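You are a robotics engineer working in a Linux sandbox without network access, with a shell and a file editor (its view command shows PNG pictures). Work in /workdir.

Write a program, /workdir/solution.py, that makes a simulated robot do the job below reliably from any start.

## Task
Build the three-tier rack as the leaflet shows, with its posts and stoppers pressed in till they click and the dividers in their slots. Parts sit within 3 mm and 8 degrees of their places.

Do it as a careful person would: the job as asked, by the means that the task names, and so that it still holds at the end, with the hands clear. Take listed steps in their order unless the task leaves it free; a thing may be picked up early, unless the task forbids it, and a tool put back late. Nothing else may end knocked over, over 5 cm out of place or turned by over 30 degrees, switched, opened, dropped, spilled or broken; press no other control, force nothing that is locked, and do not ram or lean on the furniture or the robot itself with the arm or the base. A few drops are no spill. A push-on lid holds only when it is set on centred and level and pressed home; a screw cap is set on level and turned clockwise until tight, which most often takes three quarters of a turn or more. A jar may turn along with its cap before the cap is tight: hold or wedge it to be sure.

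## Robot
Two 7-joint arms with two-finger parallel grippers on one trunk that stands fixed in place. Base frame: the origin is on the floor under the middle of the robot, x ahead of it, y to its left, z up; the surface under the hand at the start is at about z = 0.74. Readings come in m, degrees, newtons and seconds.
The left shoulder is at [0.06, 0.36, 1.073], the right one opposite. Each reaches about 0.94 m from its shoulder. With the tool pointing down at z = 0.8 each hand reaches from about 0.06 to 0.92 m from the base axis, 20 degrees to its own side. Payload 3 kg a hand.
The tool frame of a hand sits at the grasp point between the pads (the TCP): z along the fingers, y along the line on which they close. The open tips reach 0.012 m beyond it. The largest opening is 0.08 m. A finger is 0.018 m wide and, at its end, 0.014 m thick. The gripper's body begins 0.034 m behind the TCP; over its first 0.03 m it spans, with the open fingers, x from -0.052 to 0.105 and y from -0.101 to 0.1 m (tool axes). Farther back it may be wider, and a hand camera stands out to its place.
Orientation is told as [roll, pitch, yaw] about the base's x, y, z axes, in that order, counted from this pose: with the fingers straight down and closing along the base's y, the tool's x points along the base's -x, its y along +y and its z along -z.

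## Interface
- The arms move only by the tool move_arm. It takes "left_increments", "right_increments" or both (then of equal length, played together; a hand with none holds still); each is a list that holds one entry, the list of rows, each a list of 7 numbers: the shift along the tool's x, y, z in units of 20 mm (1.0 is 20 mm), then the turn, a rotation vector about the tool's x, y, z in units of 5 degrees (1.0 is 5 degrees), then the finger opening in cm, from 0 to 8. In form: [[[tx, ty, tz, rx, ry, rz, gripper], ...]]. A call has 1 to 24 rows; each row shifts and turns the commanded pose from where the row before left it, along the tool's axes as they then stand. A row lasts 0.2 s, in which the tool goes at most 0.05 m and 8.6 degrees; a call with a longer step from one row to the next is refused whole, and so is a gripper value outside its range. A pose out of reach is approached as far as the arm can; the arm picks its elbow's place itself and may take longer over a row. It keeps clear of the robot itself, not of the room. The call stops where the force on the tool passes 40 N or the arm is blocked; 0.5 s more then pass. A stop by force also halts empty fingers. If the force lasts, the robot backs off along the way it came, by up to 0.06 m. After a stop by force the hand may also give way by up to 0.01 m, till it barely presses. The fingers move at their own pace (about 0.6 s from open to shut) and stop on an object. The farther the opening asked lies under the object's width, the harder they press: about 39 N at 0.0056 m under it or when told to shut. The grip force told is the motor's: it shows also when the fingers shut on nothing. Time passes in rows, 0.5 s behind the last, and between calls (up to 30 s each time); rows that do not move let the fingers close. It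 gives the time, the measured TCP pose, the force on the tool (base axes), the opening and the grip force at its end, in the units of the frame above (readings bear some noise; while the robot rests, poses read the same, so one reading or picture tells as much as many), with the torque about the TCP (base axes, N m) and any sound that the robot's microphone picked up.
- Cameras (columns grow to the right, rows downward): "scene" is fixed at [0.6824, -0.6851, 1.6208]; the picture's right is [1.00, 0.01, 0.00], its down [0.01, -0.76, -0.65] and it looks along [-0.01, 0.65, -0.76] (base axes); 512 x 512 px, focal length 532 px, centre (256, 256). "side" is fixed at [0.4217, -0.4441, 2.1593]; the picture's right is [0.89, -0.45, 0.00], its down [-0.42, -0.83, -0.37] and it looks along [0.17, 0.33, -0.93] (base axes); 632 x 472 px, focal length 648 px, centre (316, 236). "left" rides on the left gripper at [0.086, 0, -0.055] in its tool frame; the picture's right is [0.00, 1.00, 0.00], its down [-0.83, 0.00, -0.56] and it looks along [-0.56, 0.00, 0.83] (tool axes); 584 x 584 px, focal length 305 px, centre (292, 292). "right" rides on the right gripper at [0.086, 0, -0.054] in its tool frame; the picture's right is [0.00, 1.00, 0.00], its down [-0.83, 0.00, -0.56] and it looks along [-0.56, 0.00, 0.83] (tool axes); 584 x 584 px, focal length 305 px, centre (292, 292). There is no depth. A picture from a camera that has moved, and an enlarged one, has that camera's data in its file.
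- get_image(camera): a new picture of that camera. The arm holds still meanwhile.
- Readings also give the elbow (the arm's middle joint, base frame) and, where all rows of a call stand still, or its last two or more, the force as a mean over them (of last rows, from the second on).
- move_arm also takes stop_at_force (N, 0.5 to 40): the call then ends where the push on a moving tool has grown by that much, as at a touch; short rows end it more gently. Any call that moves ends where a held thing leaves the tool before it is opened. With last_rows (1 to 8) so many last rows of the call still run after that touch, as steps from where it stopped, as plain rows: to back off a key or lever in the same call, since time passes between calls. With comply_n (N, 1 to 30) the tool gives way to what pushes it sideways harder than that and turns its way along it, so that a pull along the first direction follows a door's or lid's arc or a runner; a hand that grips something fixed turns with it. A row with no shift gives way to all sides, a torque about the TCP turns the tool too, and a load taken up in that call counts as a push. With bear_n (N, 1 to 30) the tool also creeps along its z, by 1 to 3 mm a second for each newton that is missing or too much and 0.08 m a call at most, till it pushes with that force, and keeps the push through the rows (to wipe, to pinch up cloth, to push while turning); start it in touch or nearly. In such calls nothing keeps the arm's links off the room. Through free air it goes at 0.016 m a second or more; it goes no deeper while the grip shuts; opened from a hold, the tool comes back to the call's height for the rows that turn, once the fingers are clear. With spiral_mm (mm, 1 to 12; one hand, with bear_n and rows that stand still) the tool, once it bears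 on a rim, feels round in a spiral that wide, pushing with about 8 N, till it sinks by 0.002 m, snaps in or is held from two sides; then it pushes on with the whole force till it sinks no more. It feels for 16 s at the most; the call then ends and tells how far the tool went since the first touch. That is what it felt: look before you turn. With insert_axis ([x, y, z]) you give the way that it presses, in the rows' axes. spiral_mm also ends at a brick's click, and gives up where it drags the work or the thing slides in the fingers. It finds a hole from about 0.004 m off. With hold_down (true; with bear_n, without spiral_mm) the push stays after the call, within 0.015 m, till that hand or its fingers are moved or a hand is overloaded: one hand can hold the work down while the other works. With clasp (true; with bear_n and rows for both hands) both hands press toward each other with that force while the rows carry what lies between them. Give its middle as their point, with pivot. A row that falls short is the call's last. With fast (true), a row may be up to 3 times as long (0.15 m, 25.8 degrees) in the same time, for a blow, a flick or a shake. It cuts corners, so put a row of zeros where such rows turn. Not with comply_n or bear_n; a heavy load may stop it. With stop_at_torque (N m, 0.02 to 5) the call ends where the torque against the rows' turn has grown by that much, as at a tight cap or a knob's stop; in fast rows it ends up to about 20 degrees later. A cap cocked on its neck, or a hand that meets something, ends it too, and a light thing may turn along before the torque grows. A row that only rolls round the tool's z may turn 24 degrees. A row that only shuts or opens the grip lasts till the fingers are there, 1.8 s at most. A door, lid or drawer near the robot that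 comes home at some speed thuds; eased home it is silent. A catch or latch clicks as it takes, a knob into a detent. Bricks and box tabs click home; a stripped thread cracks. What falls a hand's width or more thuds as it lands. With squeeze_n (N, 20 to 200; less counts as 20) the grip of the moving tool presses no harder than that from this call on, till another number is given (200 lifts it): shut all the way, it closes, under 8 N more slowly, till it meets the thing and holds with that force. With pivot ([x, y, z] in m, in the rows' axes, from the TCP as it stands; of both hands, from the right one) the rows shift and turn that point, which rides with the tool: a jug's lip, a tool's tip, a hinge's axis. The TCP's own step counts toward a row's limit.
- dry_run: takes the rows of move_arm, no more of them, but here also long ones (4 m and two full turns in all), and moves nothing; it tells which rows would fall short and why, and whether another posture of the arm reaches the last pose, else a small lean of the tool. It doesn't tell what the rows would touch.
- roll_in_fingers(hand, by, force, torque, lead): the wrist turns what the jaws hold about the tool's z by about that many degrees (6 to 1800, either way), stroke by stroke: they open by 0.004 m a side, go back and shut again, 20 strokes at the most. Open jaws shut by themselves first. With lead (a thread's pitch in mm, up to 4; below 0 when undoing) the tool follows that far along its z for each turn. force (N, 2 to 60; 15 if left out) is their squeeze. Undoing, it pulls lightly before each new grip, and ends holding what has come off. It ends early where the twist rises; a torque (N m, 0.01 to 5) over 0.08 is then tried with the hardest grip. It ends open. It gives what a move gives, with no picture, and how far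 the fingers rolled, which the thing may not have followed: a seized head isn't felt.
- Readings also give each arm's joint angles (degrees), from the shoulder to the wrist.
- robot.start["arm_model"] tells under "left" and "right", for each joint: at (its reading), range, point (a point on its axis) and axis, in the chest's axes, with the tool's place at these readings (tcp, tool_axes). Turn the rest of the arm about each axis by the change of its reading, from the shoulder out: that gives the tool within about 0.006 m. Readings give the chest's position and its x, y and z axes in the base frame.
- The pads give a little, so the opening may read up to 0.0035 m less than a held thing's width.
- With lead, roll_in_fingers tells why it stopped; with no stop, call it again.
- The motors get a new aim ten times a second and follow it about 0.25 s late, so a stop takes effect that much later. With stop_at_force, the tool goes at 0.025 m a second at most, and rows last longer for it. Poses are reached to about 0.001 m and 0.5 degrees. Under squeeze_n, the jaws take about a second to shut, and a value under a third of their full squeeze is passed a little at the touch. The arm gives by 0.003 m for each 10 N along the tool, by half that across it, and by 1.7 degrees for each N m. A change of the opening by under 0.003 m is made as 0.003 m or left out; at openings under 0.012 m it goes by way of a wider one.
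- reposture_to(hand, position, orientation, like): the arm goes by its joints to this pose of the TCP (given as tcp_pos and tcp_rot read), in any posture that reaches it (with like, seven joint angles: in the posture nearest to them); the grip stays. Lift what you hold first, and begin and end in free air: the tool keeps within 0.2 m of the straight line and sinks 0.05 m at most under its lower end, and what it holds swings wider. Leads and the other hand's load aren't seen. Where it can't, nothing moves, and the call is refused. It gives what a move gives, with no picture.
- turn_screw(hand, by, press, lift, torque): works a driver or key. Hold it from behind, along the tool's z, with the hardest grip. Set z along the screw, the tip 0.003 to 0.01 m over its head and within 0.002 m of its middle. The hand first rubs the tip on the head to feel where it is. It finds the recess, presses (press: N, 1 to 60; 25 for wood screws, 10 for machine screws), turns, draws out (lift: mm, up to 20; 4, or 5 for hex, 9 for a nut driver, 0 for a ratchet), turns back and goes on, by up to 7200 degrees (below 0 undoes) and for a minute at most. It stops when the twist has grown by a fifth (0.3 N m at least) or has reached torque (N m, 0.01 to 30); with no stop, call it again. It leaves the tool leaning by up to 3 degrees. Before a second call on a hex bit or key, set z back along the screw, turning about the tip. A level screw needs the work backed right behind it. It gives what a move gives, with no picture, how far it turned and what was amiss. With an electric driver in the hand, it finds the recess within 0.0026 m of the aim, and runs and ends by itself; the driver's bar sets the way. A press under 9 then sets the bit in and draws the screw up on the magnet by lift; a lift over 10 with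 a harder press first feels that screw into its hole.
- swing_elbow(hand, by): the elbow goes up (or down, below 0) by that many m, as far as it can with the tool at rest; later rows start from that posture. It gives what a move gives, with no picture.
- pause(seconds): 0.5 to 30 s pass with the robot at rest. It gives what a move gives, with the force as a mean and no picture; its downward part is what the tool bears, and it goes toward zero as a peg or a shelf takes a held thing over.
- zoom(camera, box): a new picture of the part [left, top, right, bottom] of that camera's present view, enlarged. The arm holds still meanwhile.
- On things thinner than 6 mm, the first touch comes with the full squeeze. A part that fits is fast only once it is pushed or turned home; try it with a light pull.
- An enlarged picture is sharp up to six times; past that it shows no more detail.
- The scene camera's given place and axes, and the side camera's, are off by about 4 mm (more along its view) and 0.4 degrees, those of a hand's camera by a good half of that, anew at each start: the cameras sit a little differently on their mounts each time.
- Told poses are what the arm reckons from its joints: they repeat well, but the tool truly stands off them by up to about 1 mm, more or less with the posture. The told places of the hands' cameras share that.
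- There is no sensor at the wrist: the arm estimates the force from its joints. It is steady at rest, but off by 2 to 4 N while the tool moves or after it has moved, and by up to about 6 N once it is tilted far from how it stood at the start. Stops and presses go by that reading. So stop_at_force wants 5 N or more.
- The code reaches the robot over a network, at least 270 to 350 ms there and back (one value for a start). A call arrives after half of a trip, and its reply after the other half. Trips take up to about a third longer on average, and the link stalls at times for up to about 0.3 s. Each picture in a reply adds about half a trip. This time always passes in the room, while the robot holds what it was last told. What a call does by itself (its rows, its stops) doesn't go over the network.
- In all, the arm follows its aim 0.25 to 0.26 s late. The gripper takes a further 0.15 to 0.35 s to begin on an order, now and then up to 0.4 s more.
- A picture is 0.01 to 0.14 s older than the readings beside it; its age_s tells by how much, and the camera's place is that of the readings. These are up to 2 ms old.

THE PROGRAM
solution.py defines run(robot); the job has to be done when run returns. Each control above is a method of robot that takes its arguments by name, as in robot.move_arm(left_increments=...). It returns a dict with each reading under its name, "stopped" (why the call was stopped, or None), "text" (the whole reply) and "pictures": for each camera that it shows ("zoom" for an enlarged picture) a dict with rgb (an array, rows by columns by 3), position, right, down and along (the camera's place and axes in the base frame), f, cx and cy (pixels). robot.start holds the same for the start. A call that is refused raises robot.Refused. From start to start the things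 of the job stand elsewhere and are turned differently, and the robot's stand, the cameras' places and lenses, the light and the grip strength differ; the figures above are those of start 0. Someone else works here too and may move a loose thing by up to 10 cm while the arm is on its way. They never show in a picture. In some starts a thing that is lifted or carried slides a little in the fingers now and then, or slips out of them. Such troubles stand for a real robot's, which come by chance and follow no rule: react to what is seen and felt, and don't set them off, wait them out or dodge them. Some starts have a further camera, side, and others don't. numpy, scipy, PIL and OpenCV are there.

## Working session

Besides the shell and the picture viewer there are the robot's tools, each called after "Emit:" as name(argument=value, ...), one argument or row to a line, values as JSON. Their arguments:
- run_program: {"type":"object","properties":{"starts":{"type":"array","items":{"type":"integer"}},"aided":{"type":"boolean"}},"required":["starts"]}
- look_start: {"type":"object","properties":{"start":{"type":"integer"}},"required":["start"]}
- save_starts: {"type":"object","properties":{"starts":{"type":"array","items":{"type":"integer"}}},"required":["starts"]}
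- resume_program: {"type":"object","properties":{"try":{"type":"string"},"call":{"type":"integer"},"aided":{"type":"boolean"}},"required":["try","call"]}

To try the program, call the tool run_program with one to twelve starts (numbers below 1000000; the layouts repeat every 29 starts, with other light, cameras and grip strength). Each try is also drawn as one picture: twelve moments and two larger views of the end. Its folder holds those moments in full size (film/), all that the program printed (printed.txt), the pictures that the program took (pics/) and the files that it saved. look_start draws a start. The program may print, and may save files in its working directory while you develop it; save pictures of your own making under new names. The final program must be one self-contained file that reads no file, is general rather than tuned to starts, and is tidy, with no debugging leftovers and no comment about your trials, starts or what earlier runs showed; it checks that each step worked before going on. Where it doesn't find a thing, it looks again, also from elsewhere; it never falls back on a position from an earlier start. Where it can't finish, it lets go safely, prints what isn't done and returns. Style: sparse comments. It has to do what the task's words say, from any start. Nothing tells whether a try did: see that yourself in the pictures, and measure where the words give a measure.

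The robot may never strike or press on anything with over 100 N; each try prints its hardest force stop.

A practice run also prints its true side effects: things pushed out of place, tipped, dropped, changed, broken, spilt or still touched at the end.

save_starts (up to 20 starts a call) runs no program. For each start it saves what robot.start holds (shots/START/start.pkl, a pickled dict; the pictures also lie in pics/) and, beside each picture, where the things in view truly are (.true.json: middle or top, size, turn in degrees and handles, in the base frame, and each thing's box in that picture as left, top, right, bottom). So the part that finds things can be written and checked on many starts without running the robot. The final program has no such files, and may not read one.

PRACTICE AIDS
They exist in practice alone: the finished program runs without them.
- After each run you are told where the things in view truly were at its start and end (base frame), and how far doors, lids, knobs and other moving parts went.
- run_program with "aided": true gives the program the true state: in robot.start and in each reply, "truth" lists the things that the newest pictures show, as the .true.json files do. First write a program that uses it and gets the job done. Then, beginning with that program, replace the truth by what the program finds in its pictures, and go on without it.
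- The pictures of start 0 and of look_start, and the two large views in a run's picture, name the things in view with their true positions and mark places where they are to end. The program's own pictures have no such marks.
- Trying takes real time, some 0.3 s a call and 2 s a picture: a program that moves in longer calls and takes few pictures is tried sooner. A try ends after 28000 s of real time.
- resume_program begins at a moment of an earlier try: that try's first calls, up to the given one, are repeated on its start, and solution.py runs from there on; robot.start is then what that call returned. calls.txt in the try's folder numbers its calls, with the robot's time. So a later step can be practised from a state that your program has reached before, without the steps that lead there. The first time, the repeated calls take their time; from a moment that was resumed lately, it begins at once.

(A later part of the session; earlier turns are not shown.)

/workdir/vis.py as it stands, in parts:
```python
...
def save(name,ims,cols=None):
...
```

Emit:
run_program(
  starts=[58,59,75,79,62,86],
)

```text
start 58: the program ran to its end; ended at 1153 s after 550 calls; force stops 0; side effects: none; picture: runs/016_start58/film.png
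truly, at the start (base frame, m): lavender rack tray middle [0.77, 0.013, 0.769], turned -90.0 degrees; pink rack tray middle [0.874, 0.336, 0.769], turned 172.0 degrees; teal rack tray middle [0.815, -0.251, 0.769], turned -90.0 degrees; yellow divider middle [0.652, -0.177, 0.769], turned -90.0 degrees; yellow divider middle [0.652, -0.229, 0.769], turned -90.0 degrees; yellow divider middle [0.652, -0.281, 0.769], turned -90.0 degrees; yellow divider middle [0.653, -0.333, 0.769], turned -90.0 degrees; white rack post middle [0.614, 0.368, 0.796], turned -180.0 degrees; white rack post middle [0.614, 0.316, 0.796], turned -180.0 degrees; white rack post middle [0.614, 0.264, 0.796], turned -180.0 degrees; white rack post middle [0.614, 0.212, 0.796], turned -180.0 degrees; white rack post middle [0.669, 0.368, 0.796], turned -180.0 degrees; white rack post middle [0.669, 0.316, 0.796], turned -180.0 degrees; white rack post middle [0.669, 0.264, 0.796], turned -180.0 degrees; white rack post middle [0.669, 0.212, 0.796], turned -180.0 degrees; white corner stopper middle [0.581, -0.029, 0.76], turned -13.0 degrees
truly, at the end (base frame, m): lavender rack tray middle [0.776, 0.014, 0.769], turned -93.0 degrees; pink rack tray middle [0.777, 0.015, 0.874], turned 87.0 degrees; teal rack tray middle [0.777, 0.014, 0.979], turned -93.0 degrees; yellow divider middle [0.775, -0.013, 0.773], turned -89.0 degrees; yellow divider middle [0.778, 0.046, 0.773], turned 87.0 degrees; yellow divider middle [0.775, -0.017, 0.983], turned 87.0 degrees; yellow divider middle [0.779, 0.045, 0.983], turned 87.0 degrees; white rack post middle [0.702, -0.081, 0.821], turned 175.0 degrees; white rack post middle [0.712, 0.117, 0.821], turned 178.0 degrees; white rack post middle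 [0.702, -0.081, 0.926], turned 177.0 degrees; white rack post middle [0.84, -0.088, 0.821], turned 175.0 degrees; white rack post middle [0.85, 0.11, 0.821], turned -156.0 degrees; white rack post middle [0.851, 0.11, 0.926], turned -168.0 degrees; white rack post middle [0.713, 0.117, 0.926], turned 177.0 degrees; white rack post middle [0.84, -0.088, 0.926], turned 128.0 degrees; white corner stopper middle [0.713, 0.117, 1.002], turned 113.0 degrees
Trying again, as the yellow divider does not go into its place.
The rack is built.

start 59: the program ran to its end; ended at 1105 s after 521 calls; force stops 0; side effects: none; picture: runs/016_start59/film.png
truly, at the start (base frame, m): lavender rack tray middle [0.839, -0.089, 0.769], turned -91.0 degrees; pink rack tray middle [0.886, 0.22, 0.769], turned -76.0 degrees; teal rack tray middle [0.88, -0.355, 0.769], turned -91.0 degrees; yellow divider middle [0.718, -0.277, 0.769], turned -91.0 degrees; yellow divider middle [0.717, -0.329, 0.769], turned -91.0 degrees; yellow divider middle [0.716, -0.381, 0.769], turned -91.0 degrees; yellow divider middle [0.715, -0.433, 0.769], turned -91.0 degrees; white rack post middle [0.69, 0.269, 0.796], turned 179.0 degrees; white rack post middle [0.689, 0.217, 0.796], turned 179.0 degrees; white rack post middle [0.689, 0.165, 0.796], turned 179.0 degrees; white rack post middle [0.688, 0.113, 0.796], turned 179.0 degrees; white rack post middle [0.745, 0.268, 0.796], turned 179.0 degrees; white rack post middle [0.744, 0.216, 0.796], turned 179.0 degrees; white rack post middle [0.744, 0.164, 0.796], turned 179.0 degrees; white rack post middle [0.743, 0.112, 0.796], turned 179.0 degrees; white corner stopper middle [0.703, -0.208, 0.76], turned 41.0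 degrees
truly, at the end (base frame, m): lavender rack tray middle [0.811, -0.028, 0.769], turned -91.0 degrees; pink rack tray middle [0.811, -0.028, 0.874], turned -92.0 degrees; teal rack tray middle [0.812, -0.027, 0.979], turned -91.0 degrees; yellow divider middle [0.811, -0.059, 0.773], turned -91.0 degrees; yellow divider middle [0.813, 0.004, 0.773], turned 89.0 degrees; yellow divider middle [0.811, -0.058, 0.983], turned 89.0 degrees; yellow divider middle [0.812, 0.004, 0.983], turned 89.0 degrees; white rack post middle [0.883, 0.069, 0.821], turned -140.0 degrees; white rack post middle [0.883, 0.07, 0.926], turned 132.0 degrees; white rack post middle [0.878, -0.128, 0.926], turned 178.0 degrees; white rack post middle [0.74, -0.125, 0.821], turned 177.0 degrees; white rack post middle [0.745, 0.073, 0.821], turned -179.0 degrees; white rack post middle [0.74, -0.125, 0.926], turned 176.0 degrees; white rack post middle [0.745, 0.073, 0.926], turned 176.0 degrees; white rack post middle [0.878, -0.129, 0.821], turned -168.0 degrees; white corner stopper middle [0.878, -0.128, 1.002], turned -143.0 degrees
The rack is built.

start 75: the program ran to its end; ended at 1094 s after 493 calls; force stops 0; side effects: none; picture: runs/016_start75/film.png
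truly, at the start (base frame, m): lavender rack tray middle [0.703, -0.024, 0.769], turned -92.0 degrees; pink rack tray middle [0.851, 0.275, 0.769], turned 5.0 degrees; teal rack tray middle [0.843, -0.384, 0.769], turned 15.0 degrees; yellow divider middle [0.636, -0.243, 0.769], turned -89.0 degrees; yellow divider middle [0.636, -0.295, 0.769], turned -89.0 degrees; yellow divider middle [0.637, -0.347, 0.769], turned -89.0 degrees; yellow divider middle [0.637, -0.399, 0.769], turned -89.0 degrees; white rack post middle [0.593, 0.302, 0.796], turned -179.0 degrees; white rack post middle [0.594, 0.25, 0.796], turned -179.0 degrees; white rack post middle [0.594, 0.198, 0.796], turned -179.0 degrees; white rack post middle [0.595, 0.146, 0.796], turned -179.0 degrees; white rack post middle [0.648, 0.302, 0.796], turned -179.0 degrees; white rack post middle [0.649, 0.25, 0.796], turned -179.0 degrees; white rack post middle [0.649, 0.198, 0.796], turned -179.0 degrees; white rack post middle [0.65, 0.146, 0.796], turned -179.0 degrees; white corner stopper middle [0.859, 0.033, 0.76], turned 75.0 degrees
truly, at the end (base frame, m): lavender rack tray middle [0.686, -0.012, 0.769], turned -84.0 degrees; pink rack tray middle [0.685, -0.012, 0.874], turned -84.0 degrees; teal rack tray middle [0.685, -0.012, 0.979], turned 96.0 degrees; yellow divider middle [0.689, -0.042, 0.773], turned -84.0 degrees; yellow divider middle [0.683, 0.02, 0.773], turned -84.0 degrees; yellow divider middle [0.689, -0.042, 0.983], turned -84.0 degrees; yellow divider middle [0.648, -0.176, 0.751], turned 178.0 degrees; white rack post middle [0.744, 0.094, 0.821], turned -170.0 degrees; white rack post middle [0.627, -0.118, 0.926], turned -172.0 degrees; white rack post middle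 [0.765, -0.103, 0.926], turned 172.0 degrees; white rack post middle [0.628, -0.118, 0.821], turned -171.0 degrees; white rack post middle [0.607, 0.079, 0.821], turned -173.0 degrees; white rack post middle [0.743, 0.094, 0.926], turned -172.0 degrees; white rack post middle [0.606, 0.079, 0.926], turned -174.0 degrees; white rack post middle [0.765, -0.103, 0.821], turned -174.0 degrees; white corner stopper middle [0.59, -0.38, 0.772], turned 15.0 degrees
Trying again, as the white stopper slipped out.
Trying again, as the white stopper is not where it was.
Trying again, as the lavender tray is not where it was.
Trying again, as the yellow divider slipped out.
Trying again, as no divider can be brought to its place.
Trying again, as no divider can be brought to its place.
Trying again, as no divider can be brought to its place.
Trying again, as no divider can be brought to its place.
Trying again, as no divider can be brought to its place.
Trying again, as no divider can be brought to its place.
Trying again, as no divider can be brought to its place.
Trying again, as no divider can be brought to its place.
The rack is not finished, as no divider can be brought to its place. Still missing: a divider on the teal tray, a stopper on the teal tray.

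start 79: the program ran to its end; ended at 1099 s after 530 calls; force stops 0; side effects: none; picture: runs/016_start79/film.png
truly, at the start (base frame, m): lavender rack tray middle [0.876, -0.106, 0.769], turned 170.0 degrees; pink rack tray middle [0.883, 0.215, 0.769], turned -90.0 degrees; teal rack tray middle [0.928, -0.371, 0.769], turned -175.0 degrees; yellow divider middle [0.727, -0.24, 0.769], turned -90.0 degrees; yellow divider middle [0.727, -0.292, 0.769], turned -90.0 degrees; yellow divider middle [0.727, -0.344, 0.769], turned -90.0 degrees; yellow divider middle [0.727, -0.396, 0.769], turned -90.0 degrees; white rack post middle [0.69, 0.305, 0.796], turned 180.0 degrees; white rack post middle [0.69, 0.253, 0.796], turned 180.0 degrees; white rack post middle [0.69, 0.201, 0.796], turned 180.0 degrees; white rack post middle [0.69, 0.149, 0.796], turned 180.0 degrees; white rack post middle [0.745, 0.305, 0.796], turned 180.0 degrees; white rack post middle [0.745, 0.253, 0.796], turned 180.0 degrees; white rack post middle [0.745, 0.201, 0.796], turned 180.0 degrees; white rack post middle [0.745, 0.149, 0.796], turned 180.0 degrees; white corner stopper middle [0.735, 0.115, 0.76], turned -6.0 degrees
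truly, at the end (base frame, m): lavender rack tray middle [0.803, -0.05, 0.769], turned -90.0 degrees; pink rack tray middle [0.803, -0.05, 0.874], turned -90.0 degrees; teal rack tray middle [0.803, -0.05, 0.979], turned -90.0 degrees; yellow divider middle [0.803, -0.081, 0.773], turned -90.0 degrees; yellow divider middle [0.803, -0.019, 0.773], turned -90.0 degrees; yellow divider middle [0.804, -0.081, 0.983], turned -89.0 degrees; yellow divider middle [0.803, -0.019, 0.983], turned 90.0 degrees; white rack post middle [0.871, 0.049, 0.821], turned -152.0 degrees; white rack post middle [0.871, 0.049, 0.926], turned -165.0 degrees; white rack post middle [0.873, -0.149, 0.926], turned 179.0 degrees; white rack post middle [0.872, -0.149, 0.821], turned 152.0 degrees; white rack post middle [0.734, -0.15, 0.821], turned 179.0 degrees; white rack post middle [0.733, 0.048, 0.821], turned -179.0 degrees; white rack post middle [0.735, -0.15, 0.926], turned -167.0 degrees; white rack post middle [0.733, 0.048, 0.926], turned 180.0 degrees; white corner stopper middle [0.873, -0.149, 1.002], turned -125.0 degrees
The rack is built.

start 62: the program ran to its end; ended at 1234 s after 580 calls; force stops 0; side effects: none; picture: runs/016_start62/film.png
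truly, at the start (base frame, m): lavender rack tray middle [0.734, -0.05, 0.769], turned -89.0 degrees; pink rack tray middle [0.77, 0.215, 0.769], turned -89.0 degrees; teal rack tray middle [0.853, -0.37, 0.769], turned -5.0 degrees; yellow divider middle [0.618, -0.241, 0.769], turned -89.0 degrees; yellow divider middle [0.619, -0.293, 0.769], turned -89.0 degrees; yellow divider middle [0.619, -0.345, 0.769], turned -89.0 degrees; yellow divider middle [0.62, -0.397, 0.769], turned -89.0 degrees; white rack post middle [0.576, 0.303, 0.796], turned -179.0 degrees; white rack post middle [0.577, 0.251, 0.796], turned -179.0 degrees; white rack post middle [0.577, 0.199, 0.796], turned -179.0 degrees; white rack post middle [0.578, 0.147, 0.796], turned -179.0 degrees; white rack post middle [0.631, 0.304, 0.796], turned -179.0 degrees; white rack post middle [0.632, 0.252, 0.796], turned -179.0 degrees; white rack post middle [0.632, 0.2, 0.796], turned -179.0 degrees; white rack post middle [0.633, 0.148, 0.796], turned -179.0 degrees; white corner stopper middle [0.63, -0.196, 0.76], turned -64.0 degrees
truly, at the end (base frame, m): lavender rack tray middle [0.735, -0.05, 0.769], turned 91.0 degrees; pink rack tray middle [0.735, -0.05, 0.874], turned -89.0 degrees; teal rack tray middle [0.735, -0.049, 0.979], turned 91.0 degrees; yellow divider middle [0.735, -0.081, 0.773], turned -89.0 degrees; yellow divider middle [0.734, -0.019, 0.773], turned -89.0 degrees; yellow divider middle [0.736, -0.08, 0.983], turned -89.0 degrees; yellow divider middle [0.735, -0.018, 0.983], turned -89.0 degrees; white rack post middle [0.667, -0.15, 0.821], turned -148.0 degrees; white rack post middle [0.802, 0.051, 0.926], turned -88.0 degrees; white rack post middle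 [0.664, 0.048, 0.926], turned 177.0 degrees; white rack post middle [0.805, -0.148, 0.821], turned -177.0 degrees; white rack post middle [0.802, 0.05, 0.821], turned -167.0 degrees; white rack post middle [0.664, 0.048, 0.821], turned 180.0 degrees; white rack post middle [0.668, -0.15, 0.926], turned 180.0 degrees; white rack post middle [0.806, -0.147, 0.926], turned 168.0 degrees; white corner stopper middle [0.668, -0.15, 1.002], turned -175.0 degrees
Trying again, as the yellow divider slipped out.
The rack is built.

start 86: the program ran to its end; ended at 1280 s after 617 calls; force stops 0; side effects: none; picture: runs/016_start86/film.png
truly, at the start (base frame, m): lavender rack tray middle [0.862, 0.063, 0.769], turned -39.0 degrees; pink rack tray middle [0.883, 0.333, 0.769], turned -92.0 degrees; teal rack tray middle [0.875, -0.197, 0.769], turned -92.0 degrees; yellow divider middle [0.714, -0.118, 0.769], turned -92.0 degrees; yellow divider middle [0.713, -0.17, 0.769], turned -92.0 degrees; yellow divider middle [0.711, -0.222, 0.769], turned -92.0 degrees; yellow divider middle [0.71, -0.274, 0.769], turned -92.0 degrees; white rack post middle [0.692, 0.428, 0.796], turned 178.0 degrees; white rack post middle [0.691, 0.376, 0.796], turned 178.0 degrees; white rack post middle [0.689, 0.324, 0.796], turned 178.0 degrees; white rack post middle [0.688, 0.272, 0.796], turned 178.0 degrees; white rack post middle [0.747, 0.426, 0.796], turned 178.0 degrees; white rack post middle [0.746, 0.374, 0.796], turned 178.0 degrees; white rack post middle [0.744, 0.322, 0.796], turned 178.0 degrees; white rack post middle [0.743, 0.27, 0.796], turned 178.0 degrees; white corner stopper middle [0.683, 0.202, 0.76], turned -19.0 degrees
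truly, at the end (base frame, m): lavender rack tray middle [0.802, 0.089, 0.769], turned -93.0 degrees; pink rack tray middle [0.802, 0.089, 0.874], turned -93.0 degrees; teal rack tray middle [0.802, 0.09, 0.979], turned -93.0 degrees; yellow divider middle [0.8, 0.058, 0.773], turned -93.0 degrees; yellow divider middle [0.803, 0.119, 0.773], turned -93.0 degrees; yellow divider middle [0.8, 0.059, 0.983], turned 87.0 degrees; yellow divider middle [0.803, 0.121, 0.983], turned 87.0 degrees; white rack post middle [0.865, -0.014, 0.821], turned -155.0 degrees; white rack post middle [0.728, -0.007, 0.821], turned 176.0 degrees; white rack post middle [0.866, -0.013, 0.926], turned -156.0 degrees; white rack post middle [0.738, 0.192, 0.926], turned 174.0 degrees; white rack post middle [0.876, 0.184, 0.821], turned -154.0 degrees; white rack post middle [0.738, 0.191, 0.821], turned 176.0 degrees; white rack post middle [0.876, 0.185, 0.926], turned -140.0 degrees; white rack post middle [0.728, -0.006, 0.926], turned 177.0 degrees; white corner stopper middle [0.728, -0.006, 1.002], turned 39.0 degrees
Trying again, as the white stopper slipped out.
Trying again, as the yellow divider does not go into its place.
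Trying again, as the yellow divider does not go into its place.
The rack is built.
```

```bash
cd /workdir && awk '/STEP divider lavender/{f=1} /STEP post/{exit} f' runs/016_start58/log.txt | grep -v "elbow" | cut -c1-210 | sed 's/ q \[.*\] *{/ {/; s/ q \[[^]]*\]//' | head -130 | tail -95
```

```text
      t99 l (0.7523 -0.0164 0.8274 1.6 0.0 -21.9) err [0.3, -0.2, 0.9] [0.1, 0.2, -0.1] F [0.7, 1.8, -0.3] w 0.0041   
      t102 l (0.7524 -0.0164 0.8133 1.8 -0.1 -22.3) err [0.4, -0.1, 32.8] [0.3, 0.1, -0.5] F [0.2, 1.5, -1.0] w 0.0041 {'stop_at_force': 7} stopped in row 9 (left hand): the forc
   down to 27.9 mm, aside [0.7, 0.0]
      t103 l (0.7525 -0.0160 0.8288 1.7 0.0 -21.8) err [0.1, 0.4, 0.4] [-0.1, 0.1, 0.5] F [0.2, 2.6, -0.7] w 0.0041   
      t104 l (0.7522 -0.0155 0.8269 1.2 -0.6 -21.8) err [0.2, -0.3, 0.4] [-0.3, -0.4, 0.0] F [0.1, 2.4, -0.2] w 0.0041   
      t107 l (0.7523 -0.0149 0.8105 1.4 -0.6 -22.1) err [0.3, 0.4, 30.0] [-0.1, -0.4, -0.3] F [-0.5, 1.3, -0.5] w 0.0041 {'stop_at_force': 7} stopped in row 10 (left hand): the f
   down to 25.1 mm, aside [0.5, 1.1]
      t108 l (0.7517 -0.0151 0.8286 1.4 -0.6 -21.6) err [-0.6, -0.2, 0.2] [0.0, -0.0, 0.5] F [-0.3, 1.2, -0.8] w 0.0041   
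      t109 l (0.7523 -0.0175 0.8269 1.3 0.0 -21.7) err [0.3, -0.3, 0.4] [-0.2, 0.2, 0.1] F [-0.5, 1.4, -0.9] w 0.0041   
      t112 l (0.7520 -0.0182 0.8200 1.4 -0.1 -21.4) err [0.0, -0.9, 39.5] [-0.1, 0.1, 0.4] F [0.2, 1.3, -0.7] w 0.0041 {'stop_at_force': 7} stopped in row 6 (left hand): the forc
   down to 34.4 mm, aside [-0.2, -1.9]
      t113 l (0.7521 -0.0182 0.8289 1.4 -0.1 -21.4) err [0.1, 0.0, 0.3] [0.0, 0.0, 0.0] F [-0.3, 1.2, -1.6] w 0.0041   
      t114 l (0.7523 -0.0157 0.8419 1.7 -0.2 -22.0) err [0.3, 0.5, 0.4] [0.2, 0.0, -0.2] F [-0.6, 1.1, -1.3] w 0.0041   
   inspect [('yellow divider', 247, 0.91), ('lavender tray', 567, 0.83)] held [-0.0, -0.2, -0.8, 0.9, -5.0, 1.0] tier [1.1, -2.8, -0.0, -0.0, -0.0, -0.5] drift [1.6, 0.0, -0.6, 0.0, 0.0, -0.0] [-0.1, -0.0, -0.5
   picture v003_insp_divider
      t117 l (0.7542 -0.0143 0.8411 2.2 0.5 -16.8) err [-0.6, 0.5, 0.4] [-0.0, 0.2, -0.0] F [-0.1, 1.7, -1.9] w 0.0041   
   inspect [('yellow divider', 241, 0.86), ('lavender tray', 561, 0.83)] held [0.1, -0.1, 0.5, 0.0, -0.0, 0.0] tier [0.3, -0.2, -0.0, -0.0, 0.0, -0.0] drift [1.7, 0.0, -0.4, 0.0, 0.1, 0.0] [-0.3, 0.1, -1.0, 0.0
   picture v004_insp_divider
      t119 l (0.7554 -0.0144 0.8264 2.3 0.4 -16.9) err [0.5, -0.0, 0.2] [0.1, 0.1, -0.1] F [-0.4, 1.4, -0.7] w 0.0041   
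      t122 l (0.7558 -0.0139 0.8169 2.3 0.5 -16.8) err [0.9, 0.5, 36.7] [0.1, 0.2, -0.0] F [-0.1, 1.1, -0.3] w 0.0041 {'stop_at_force': 7} stopped in row 7 (left hand): the force
   down to 31.7 mm, aside [0.9, 0.6]
      t123 l (0.7552 -0.0141 0.8280 2.3 0.4 -16.8) err [-0.6, -0.2, -0.2] [-0.0, -0.1, 0.0] F [-0.5, 0.8, -1.5] w 0.0041   
      t124 l (0.7554 -0.0147 0.8267 2.2 0.4 -16.9) err [-0.5, -0.3, 0.5] [-0.0, 0.1, -0.1] F [-0.7, 1.0, -1.5] w 0.0041   
      t126 l (0.7558 -0.0142 0.8155 2.3 0.5 -16.9) err [-0.1, 0.2, 35.3] [0.1, 0.2, -0.1] F [0.0, 1.7, -0.2] w 0.0041 {'stop_at_force': 7} stopped in row 8 (left hand): the force
   down to 30.3 mm, aside [1.0, 0.3]
      t128 l (0.7553 -0.0145 0.8282 2.3 0.5 -17.0) err [-0.5, -0.3, 0.0] [0.0, -0.0, -0.1] F [0.2, 1.7, -1.3] w 0.0041   
      t129 l (0.7530 -0.0146 0.8261 2.3 0.0 -16.4) err [-0.9, -0.2, -0.1] [0.0, -0.3, 0.4] F [1.0, 2.2, -1.1] w 0.0041   
      t131 l (0.7539 -0.0146 0.8205 2.3 0.0 -16.4) err [0.0, -0.2, 40.3] [0.0, -0.3, 0.4] F [0.4, 1.0, -1.0] w 0.0041 {'stop_at_force': 7} stopped in row 6 (left hand): the force 
   down to 35.2 mm, aside [-1.2, -0.4]
      t132 l (0.7533 -0.0144 0.8283 2.3 0.0 -16.4) err [-0.6, 0.2, -0.0] [0.0, 0.0, 0.0] F [0.4, 1.6, -0.4] w 0.0041   
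      t133 l (0.7546 -0.0142 0.8413 2.3 0.5 -16.9) err [-0.3, 0.2, 0.1] [0.1, 0.2, -0.1] F [0.0, 0.1, -1.2] w 0.0041   
   inspect [('yellow divider', 242, 0.83), ('lavender tray', 561, 0.82)] held [0.1, -0.1, 0.2, -0.1, 0.0, 0.1] tier [-0.5, -1.7, -0.0, 0.0, 0.0, -1.0] drift [1.5, -0.1, -0.4, -0.0, 0.1, 0.0] [-0.2, -0.1, -1.1, 
   picture v005_insp_divider
      t136 l (0.7566 -0.0147 0.8270 1.4 0.5 -17.0) err [0.5, -0.2, 0.6] [0.1, 0.3, -0.2] F [0.0, 0.8, -0.3] w 0.0041   
      t138 l (0.7568 -0.0152 0.8171 0.9 0.5 -17.1) err [0.8, -0.7, 36.7] [-0.4, 0.3, -0.3] F [0.1, 1.0, 0.4] w 0.0041 {'stop_at_force': 7} stopped in row 7 (left hand): the force 
   down to 31.8 mm, aside [0.9, -0.6]
      t139 l (0.7563 -0.0147 0.8274 0.9 0.5 -16.9) err [-0.5, 0.5, -0.9] [-0.0, 0.0, 0.2] F [-0.4, 0.7, -1.8] w 0.0041   
      t140 l (0.7554 -0.0125 0.8268 1.4 0.0 -16.9) err [-0.7, 0.0, 0.4] [0.1, -0.2, -0.1] F [-0.4, 1.3, -1.1] w 0.0041   
      t142 l (0.7563 -0.0130 0.8171 1.3 -0.1 -16.6) err [0.2, -0.5, 36.7] [-0.1, -0.3, 0.2] F [0.6, 0.7, -0.4] w 0.0041 {'stop_at_force': 7} stopped in row 8 (left hand): the forc
   down to 31.7 mm, aside [0.2, 1.3]
      t144 l (0.7551 -0.0126 0.8280 1.4 -0.1 -16.6) err [-1.2, 0.4, -0.4] [0.1, -0.0, -0.0] F [1.1, 1.3, -0.7] w 0.0041   
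      t145 l (0.7554 -0.0162 0.8262 1.3 -0.1 -16.7) err [-0.6, 0.3, -0.2] [-0.1, -0.3, 0.1] F [0.3, 0.8, -1.5] w 0.0041   
      t147 l (0.7566 -0.0161 0.8169 1.4 -0.1 -17.2) err [0.6, 0.4, 36.5] [0.0, -0.3, -0.4] F [-0.7, 1.6, 1.2] w 0.0041 {'stop_at_force': 7} stopped in row 8 (left hand): the force
   down to 31.6 mm, aside [0.8, -1.7]
      t148 l (0.7555 -0.0152 0.8275 1.4 -0.1 -16.9) err [-1.1, 0.9, -0.8] [0.0, -0.0, 0.3] F [0.0, 1.1, -1.4] w 0.0041   
TROUBLE the yellow divider does not go into its place
      t150 l (0.7554 -0.0158 0.8419 1.4 -0.1 -16.9) err [-0.8, -0.0, -0.3] [0.0, -0.0, 0.2] F [-0.1, 2.0, -0.7] w 0.0041   
STEP divider lavender [ 0.7725 -0.0153  0.7532]
   aim (0.7560 -0.0145 0.7854 1.3 0.2 -16.8) 0.3
      t151 l (0.7557 -0.0151 0.8423 1.3 0.5 -16.5) err [-0.4, -0.6, 0.9] [0.0, 0.3, 0.3] F [-0.5, 1.7, -0.9] w 0.0041   
   watch 0 cost 1.76 (0.7685 -0.2159 0.9246 90.0 -0.1 -36.0)
   inspect [('yellow divider', 243, 0.92), ('lavender tray', 566, 0.84)] held [-0.2, 0.1, -0.2, 0.0, -0.4, 0.0] tier [-1.0, -0.1, -0.0, -0.0, 0.0, -0.2] drift [1.2, -0.0, -0.1, 0.0, 0.1, 0.0] [-0.1, -0.1, -1.5,
   picture v006_insp_divider
      t154 l (0.7558 -0.0147 0.8254 1.3 0.5 -16.5) err [-0.2, 0.8, -0.8] [0.2, 0.3, -0.1] F [-0.9, 0.9, -0.4] w 0.0041   
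      t156 l (0.7566 -0.0152 0.8160 1.3 0.5 -16.5) err [0.7, 0.3, 35.8] [0.2, 0.3, -0.1] F [-0.7, 0.7, -0.8] w 0.0041 {'stop_at_force': 7} stopped in row 7 (left hand): the force 
   down to 30.9 mm, aside [0.7, 0.5]
      t157 l (0.7561 -0.0151 0.8283 1.3 0.4 -16.5) err [-0.5, 0.1, 0.2] [-0.0, -0.1, 0.0] F [-0.1, 0.3, -1.5] w 0.0041   
      t158 l (0.7556 -0.0145 0.8265 0.9 -0.1 -16.0) err [-0.4, -0.0, 0.3] [-0.2, -0.3, 0.4] F [0.1, -0.2, -0.4] w 0.0041   
      t160 l (0.7552 -0.0140 0.8162 0.8 0.0 -15.9) err [-0.8, 0.5, 36.0] [-0.3, -0.2, 0.5] F [-0.2, 0.6, 0.4] w 0.0041 {'stop_at_force': 7} stopped in row 6 (left hand): the force
   down to 30.9 mm, aside [-1.0, 1.3]
      t162 l (0.7554 -0.0140 0.8280 0.9 0.0 -16.0) err [0.2, 0.0, -0.3] [0.1, -0.0, -0.1] F [0.3, 2.0, -0.7] w 0.0041   
      t163 l (0.7563 -0.0162 0.8259 1.3 0.5 -16.5) err [0.3, 0.3, -0.3] [0.2, 0.3, -0.1] F [0.6, 1.8, 0.0] w 0.0041   
      t168 l (0.7564 -0.0168 0.7852 1.4 0.1 -16.7) err [0.5, -0.3, 5.0] [0.3, -0.1, -0.3] F [1.0, 1.1, -0.9] w 0.0041 {'stop_at_force': 7} stopped in row 19 (left hand): the forc
   down to 0.1 mm, aside [0.6, -1.3]
      t169 l (0.7565 -0.0168 0.7852 1.4 0.1 -16.7) err [0.1, 0.0, 0.0] [0.0, 0.0, 0.0] F [1.0, 1.1, -0.9] w 0.0199   
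      t171 l (0.7550 -0.0166 0.8299 1.4 0.1 -16.7) err [-1.4, 0.2, -0.3] [0.0, 0.0, 0.0] F [-0.8, 0.6, -0.6] w 0.0199   
   seated yellow divider 81 0.99 [0.6, 1.7, -0.1, -0.7, -1.5, 0.5]
   picture v007_done_divider
STEP divider lavender [0.7743 0.0457 0.7532]
pick yellow divider at [ 0.6509 -0.2285  0.7693] right cost 1.60 (0.6509 -0.2286 0.7813 0.1 0.0 22.0)
      t177 l (0.6011 0.5709 1.1101 -0.1 0.1 -0.0) err [1.1, 0.9, 0.1] [-0.1, 0.1, -0.0] F [-0.3, -0.2, -0.4] w 0.0199   
      t182 r (0.6502 -0.2278 0.8265 -0.1 0.2 21.9) err [-0.7, 0.8, 0.2] [-0.2, 0.2, -0.1] F [1.3, 1.5, 2.3] w 0.0499   
   confirm yellow divider 0.95 moved [0.6, 0.3, 0.0] lean 0 turn -0.0
   picture v008_at_divider
   grip (0.6515 -0.2283 0.7813 0.1 0.0 22.0) 0.020 cost 1.62
      t187 r (0.6505 -0.2284 0.8236 0.0 0.0 22.0) err [-0.2, -0.1, 0.3] [-0.0, -0.1, 0.0] F [2.0, 1.7, 1.7] w 0.0199   
      t188 r (0.6516 -0.2286 0.8236 0.0 0.0 22.0) err [0.1, -0.3, 0.3] [-0.1, -0.0, -0.0] F [2.5, 1.5, 1.9] w 0.0199   
      t189 r (0.6516 -0.2282 0.8145 0.0 0.0 22.0) err [0.1, 0.1, 0.2] [-0.1, -0.0, -0.0] F [1.0, 0.4, 2.0] w 0.0199   
      t192 r (0.6512 -0.2286 0.7806 0.0 0.0 22.0) err [-0.3, -0.3, -0.7] [-0.1, -0.0, -0.0] F [0.8, 1.1, 2.3] w 0.0199 {'stop_at_force': 10}  
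      t193 r (0.6513 -0.2286 0.7808 0.0 0.0 22.0) err [-0.1, -0.2, -0.2] [-0.0, -0.0, -0.0] F [1.0, 1.1, 2.2] w 0.0041   
      t195 r (0.6517 -0.2278 0.8117 0.0 0.0 22.0) err [0.3, 0.7, 0.7] [-0.0, -0.0, -0.0] F [0.1, -0.3, 0.5] w 0.0041   
   aim (0.7746 0.0457 0.7847 178.3 0.0 21.9) 1.5
      t200 r (0.7508 -0.0089 0.8608 143.0 -0.2 5.3) err [0.5, -0.4, 0.5] [-0.0, -0.2, -0.0] F [2.0, -0.1, 2.2] w 0.0041   
      t203 r (0.7741 0.0457 0.8405 178.2 0.1 22.0) err [-0.6, 0.0, -0.2] [-0.2, 0.1, 0.1] F [-0.2, 0.1, 2.3] w 0.0041   
   watch 164 cost 2.25 (0.7730 0.2433 0.9239 -90.0 0.0 -36.0)
      t209 l (0.7735 0.2433 0.9241 -90.2 0.1 -36.1) err [0.5, -0.0, 0.2] [-0.2, 0.1, -0.1] F [-0.4, 3.4, 0.1] w 0.0797   
   inspect [('yellow divider', 158, 0.98), ('lavender tray', 627, 0.94)] held [-0.2, -0.0, 0.1, -0.2, -0.1, -0.1] tier [-2.6, -1.3, -0.0, 0.0, 0.0, -0.9] drift [0.0, 0.3, -0.4, 0.1, -0.1, -0.0] [0.1, 0.5, -0.3,
   picture v009_insp_divider
      t214 r (0.7769 0.0433 0.8260 177.5 -0.0 22.1) err [0.3, 0.3, 0.2] [0.1, 0.2, 0.1] F [0.0, 1.5, 1.2] w 0.0041   
      t219 r (0.7773 0.0433 0.7846 177.5 0.0 22.0) err [0.8, 0.3, 4.8] [0.1, 0.2, -0.0] F [1.4, 0.8, 1.9] w 0.0041 {'stop_at_force': 7} stopped in row 19 (right hand): the force
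   down to -0.2 mm, aside [0.7, 0.2]
      t220 r (0.7773 0.0434 0.7846 177.5 0.1 22.0) err [0.0, 0.1, 0.0] [-0.0, 0.1, 0.0] F [1.4, 0.7, 1.8] w 0.0199   
      t222 r (0.7763 0.0426 0.8294 177.5 0.1 22.0) err [-1.0, -0.7, -0.2] [-0.0, 0.1, 0.0] F [0.2, 1.3, 0.9] w 0.0199   
   seated yellow divider 17 1.0 [0.1, 0.6, -0.5, -0.3, -0.1, -0.1]
   picture v010_done_divider
```

```bash
cd /workdir && awk '/STEP divider lavender/{f=1} /down to 27.9/{exit} f' runs/016_start58/log.txt | grep -v "^      t" | cut -c1-250; ls runs/016_start58/v00*; python3 -c "
from PIL import Image
import glob
fs=sorted(glob.glob('runs/016_start58/v00[2679]*'))
ims=[Image.open(f) for f in fs]
o=Image.new('RGB',(1752,1168))
o.paste(ims[0],(0,0)); o.paste(ims[1],(0,584)); o.paste(ims[2],(1168,0)); o.paste(ims[3].crop((584,0,1168,584)),(1168,584)); o.save('/tmp/a.png')"
```

```text
STEP divider lavender [ 0.7687 -0.0171  0.7532]
pick yellow divider at [ 0.6509 -0.1765  0.7693] left cost 1.22 (0.6359 -0.1765 0.7813 0.1 0.0 -22.0)
   confirm yellow divider 0.90 moved [-2.3, -0.8, 0.2] lean 0 turn -0.1
   picture v001_at_divider
   grip (0.6336 -0.1773 0.7815 0.0 0.0 -22.0) 0.020 cost 1.14
   aim (0.7543 -0.0171 0.7852 0.1 -0.0 -21.9) 0.3
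   watch 56 cost 2.24 (0.7686 -0.2158 0.9244 90.0 0.0 -36.0)
   inspect [('yellow divider', 250, 0.93), ('lavender tray', 561, 0.88)] held [-2.0, -0.0, 1.1, 0.4, -0.1, 1.4] tier [0.9, -0.0, 0.0, 0.0, 0.0, -0.0] drift [0.9, 0.1, -0.3, -0.0, 0.2, -0.0] [0.1, -0.8, -0.7, -0.0, -0.1, -0.0]
   picture v002_insp_divider
runs/016_start58/v001_at_divider.jpg
runs/016_start58/v002_insp_divider.jpg
runs/016_start58/v003_insp_divider.jpg
runs/016_start58/v004_insp_divider.jpg
runs/016_start58/v005_insp_divider.jpg
runs/016_start58/v006_insp_divider.jpg
runs/016_start58/v007_done_divider.jpg
runs/016_start58/v008_at_divider.jpg
runs/016_start58/v009_insp_divider.jpg
```

View /tmp/a.png

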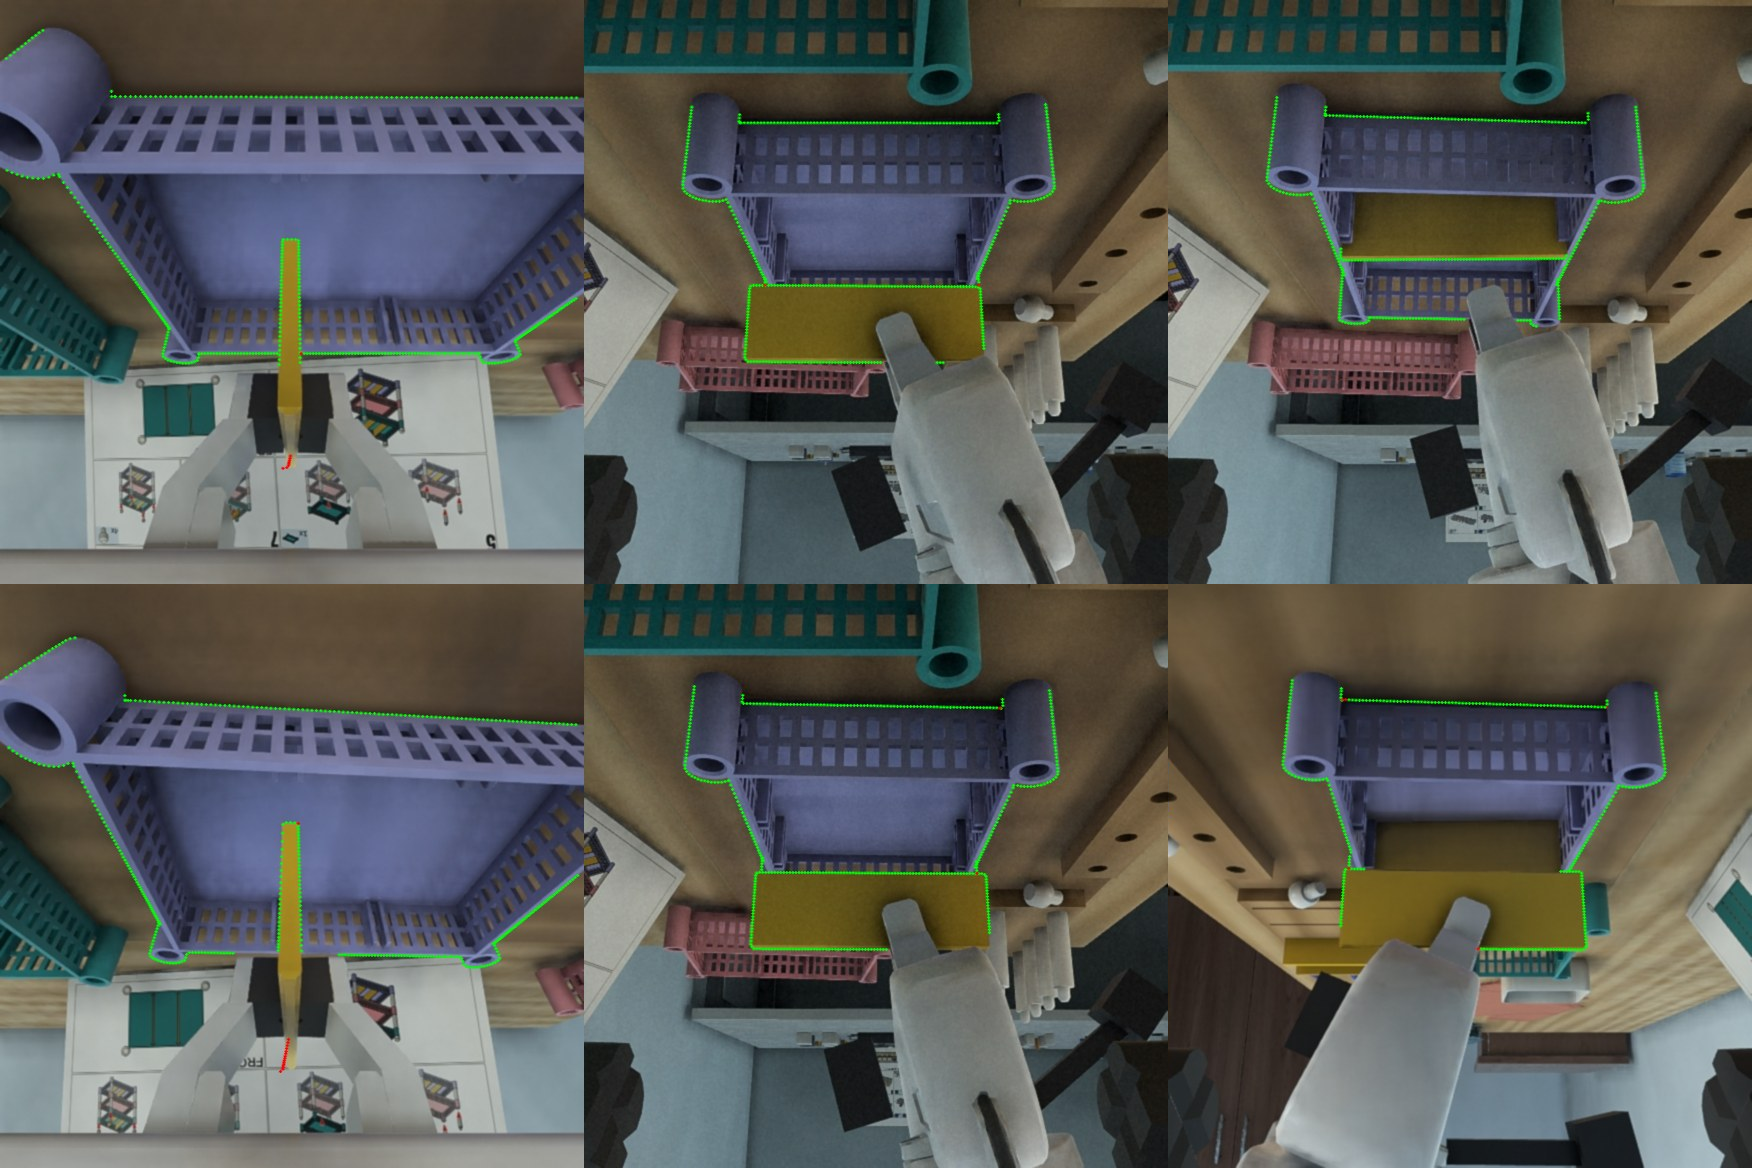

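```bash
cd /workdir && python3 - <<'E'
import re,glob
import numpy as np
np.set_printoptions(precision=2,suppress=True,linewidth=200)
D={}
for f in sorted(glob.glob('runs/01[56]_*/log.txt')):
    L=[l for l in open(f) if not l.startswith('      t')]
    first=True
    for i,l in enumerate(L):
        if l.startswith('pick'): first=True
        m=re.match(r"   inspect \[\('(\w+) (\w+)'.*held (\[.*?\]) tier (\[.*?\]) drift (\[.*?\])",l)
        if m and first:
            first=False; d=[]
            for k in L[i:]:
                if k.startswith(('pick','STEP')): break
                if 'down to' in k: d.append(k.split()[2])
            D.setdefault(m[2],[]).append(eval(m[3])+[len(d)])
            if m[2]=='divider' or len(d)>1: print(f[5:16],m[2],m[3],m[5][:10],d[:6])
for k,v in D.items(): print(k,len(v),np.mean(v,0),np.std(v,0))
E
```

```text
015_start58 divider [-2.8, 0.0, 1.9, -0.5, 0.0, -0.0] [-0.2, 0.6 ['0.9']
015_start58 divider [-1.0, 0.0, -0.5, -0.6, 0.6, -0.3] [-0.8, 0.2 ['0.4']
015_start59 divider [-0.5, 0.1, 0.9, 0.1, 0.4, 0.2] [0.4, -0.3 ['-0.4']
015_start59 divider [-0.9, 0.1, 0.7, -0.2, -0.4, -0.1] [-0.3, -0. ['-0.6']
015_start60 divider [-1.3, -0.1, 1.9, -0.1, 0.0, -0.5] [-0.5, 0.1 ['0.5']
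015_start60 divider [-1.7, -0.2, 1.1, 0.0, -0.0, 0.1] [-0.1, -0. ['0.2']
015_start60 divider [0.7, 0.2, -0.6, -0.0, -0.4, -2.5] [-1.5, -0. ['32.4', '32.0', '32.6', '24.2', '21.2', '23.7']
015_start60 divider [-3.8, -0.1, 0.8, 0.1, 0.3, 0.1] [0.0, -0.2 ['0.1']
015_start75 divider [-1.2, -0.3, 0.5, 0.0, -0.3, 0.2] [0.4, 0.3, ['-0.4']
015_start75 divider [-1.2, -0.0, -0.1, 0.1, -0.4, 0.1] [0.4, 0.8, ['0.0']
015_start79 divider [-2.4, -0.1, 0.8, 0.2, 0.3, 0.7] [0.4, 0.1, ['0.4']
015_start79 divider [-0.7, -0.0, 0.4, -0.1, -0.2, -0.1] [0.3, 0.3, ['0.3']
015_start80 divider [-0.1, -0.1, -0.5, 0.0, 0.3, 0.1] [-0.1, 0.3 ['0.5']
015_start80 divider [-0.0, -0.2, 0.8, 0.1, 0.0, 0.5] [0.3, 0.2, ['-0.6']
015_start80 divider [-0.2, 0.1, 0.0, 0.0, 0.2, -0.1] [-0.2, 0.1 ['0.6']
015_start80 divider [-0.2, -0.1, 0.2, 0.1, 0.1, -0.0] [0.3, -0.4 ['0.3']
016_start58 divider [-2.0, -0.0, 1.1, 0.4, -0.1, 1.4] [0.9, 0.1, ['27.9', '25.1', '34.4', '31.7', '30.3', '35.2']
016_start58 divider [-0.2, -0.0, 0.1, -0.2, -0.1, -0.1] [0.0, 0.3, ['-0.2']
016_start58 divider [0.7, 0.1, -1.0, 0.4, 0.3, 0.1] [0.1, 0.2, ['0.8']
016_start58 divider [0.2, 0.0, 0.5, -0.5, 0.0, -0.4] [-0.6, 0.1 ['-0.6']
016_start59 divider [-0.7, 0.1, -0.2, -0.4, 0.1, 0.1] [-0.2, 0.4 ['0.6']
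016_start59 divider [-1.0, 0.1, 1.0, -0.3, 0.6, -0.1] [0.2, -0.4 ['-0.5']
016_start59 divider [-0.3, -0.0, 0.1, -0.2, 0.3, -0.0] [-0.1, 0.1 ['0.2']
016_start59 divider [-2.0, -0.1, 0.1, -0.1, 0.3, 0.0] [0.4, -0.0 ['-0.1']
016_start59 stopper [-0.7, -0.3, 1.1, -0.5, -0.1, -1.0] [-0.4, 0.7 ['11.8', '1.2']
016_start62 divider [-0.6, -0.1, 0.2, -0.1, 0.3, 0.0] [-0.3, 0.3 ['-0.0']
016_start62 divider [1.3, -0.0, -1.2, -0.0, 0.1, -0.1] [-0.5, 0.1 ['0.3']
016_start62 divider [-0.7, -0.1, -0.1, 0.1, 0.1, 0.1] [-0.1, 0.4 ['0.7']
016_start62 divider [0.3, -0.1, 0.0, -0.2, 0.3, -0.2] [-0.7, 0.1 ['0.2']
016_start62 stopper [-1.1, -0.3, 1.5, -0.1, 4.4, -0.7] [-0.1, 0.5 ['5.5', '5.3', '11.7', '1.6']
016_start75 divider [-0.9, -0.1, 0.8, 0.1, 0.4, -0.1] [0.1, 0.0, []
016_start75 divider [-0.5, 0.0, 0.0, 0.0, 0.1, -0.0] [-0.2, 0.3 ['0.5']
016_start75 divider [-0.9, -0.2, 0.1, -0.1, -0.2, 0.5] [0.4, 0.6, ['0.1']
016_start75 divider [0.2, -0.1, -0.7, 0.1, 0.0, 0.2] [0.3, 0.4, ['0.5']
016_start79 divider [-0.4, -0.0, 0.1, 0.0, 0.1, 0.0] [0.2, 0.5, ['0.4']
016_start79 divider [0.2, 0.3, 1.3, -0.2, -0.3, -1.0] [-0.9, -0. ['30.3', '30.4', '31.2', '0.1']
016_start79 divider [-0.5, 0.0, 0.2, -0.1, -0.0, 0.0] [0.3, -0.1 ['0.6']
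016_start79 divider [1.5, -0.0, -0.0, 0.4, -0.2, 0.2] [0.0, 0.4, ['0.3']
016_start86 divider [-1.8, -0.2, 0.9, 0.4, -0.1, 1.5] [1.2, -0.7 ['32.2', '31.6', '31.8', '31.8', '31.9', '35.5']
016_start86 divider [-3.0, 0.0, 0.4, -0.2, -0.2, -0.1] [-0.5, 0.0 ['-0.3']
016_start86 divider [-1.3, -0.1, 0.6, -0.1, 0.0, 0.2] [0.0, -0.0 ['0.2']
016_start86 divider [0.3, 0.1, 0.4, -1.5, 0.2, -0.8] [0.2, -0.1 ['-0.1']
016_start86 divider [-0.3, 0.0, 0.8, -0.5, 0.3, -0.3] [0.5, -0.1 ['-0.1']
divider 41 [-0.72 -0.03  0.34 -0.09  0.07 -0.01  1.59] [1.09 0.11 0.67 0.33 0.25 0.59 1.98]
post 95 [-0.2  -0.03  0.24 -0.01  0.03 -0.21  0.99] [0.41 0.14 0.37 0.34 0.24 0.94 0.1 ]
tray 22 [ 0.09 -0.01  1.12 -0.13  0.09  0.02  1.  ] [0.71 0.09 2.69 0.34 0.63 0.09 0.  ]
stopper 28 [-0.12 -0.02  0.37 -0.11  0.2  -0.12  1.14] [1.88 0.15 1.24 0.33 4.58 0.45 0.58]
```

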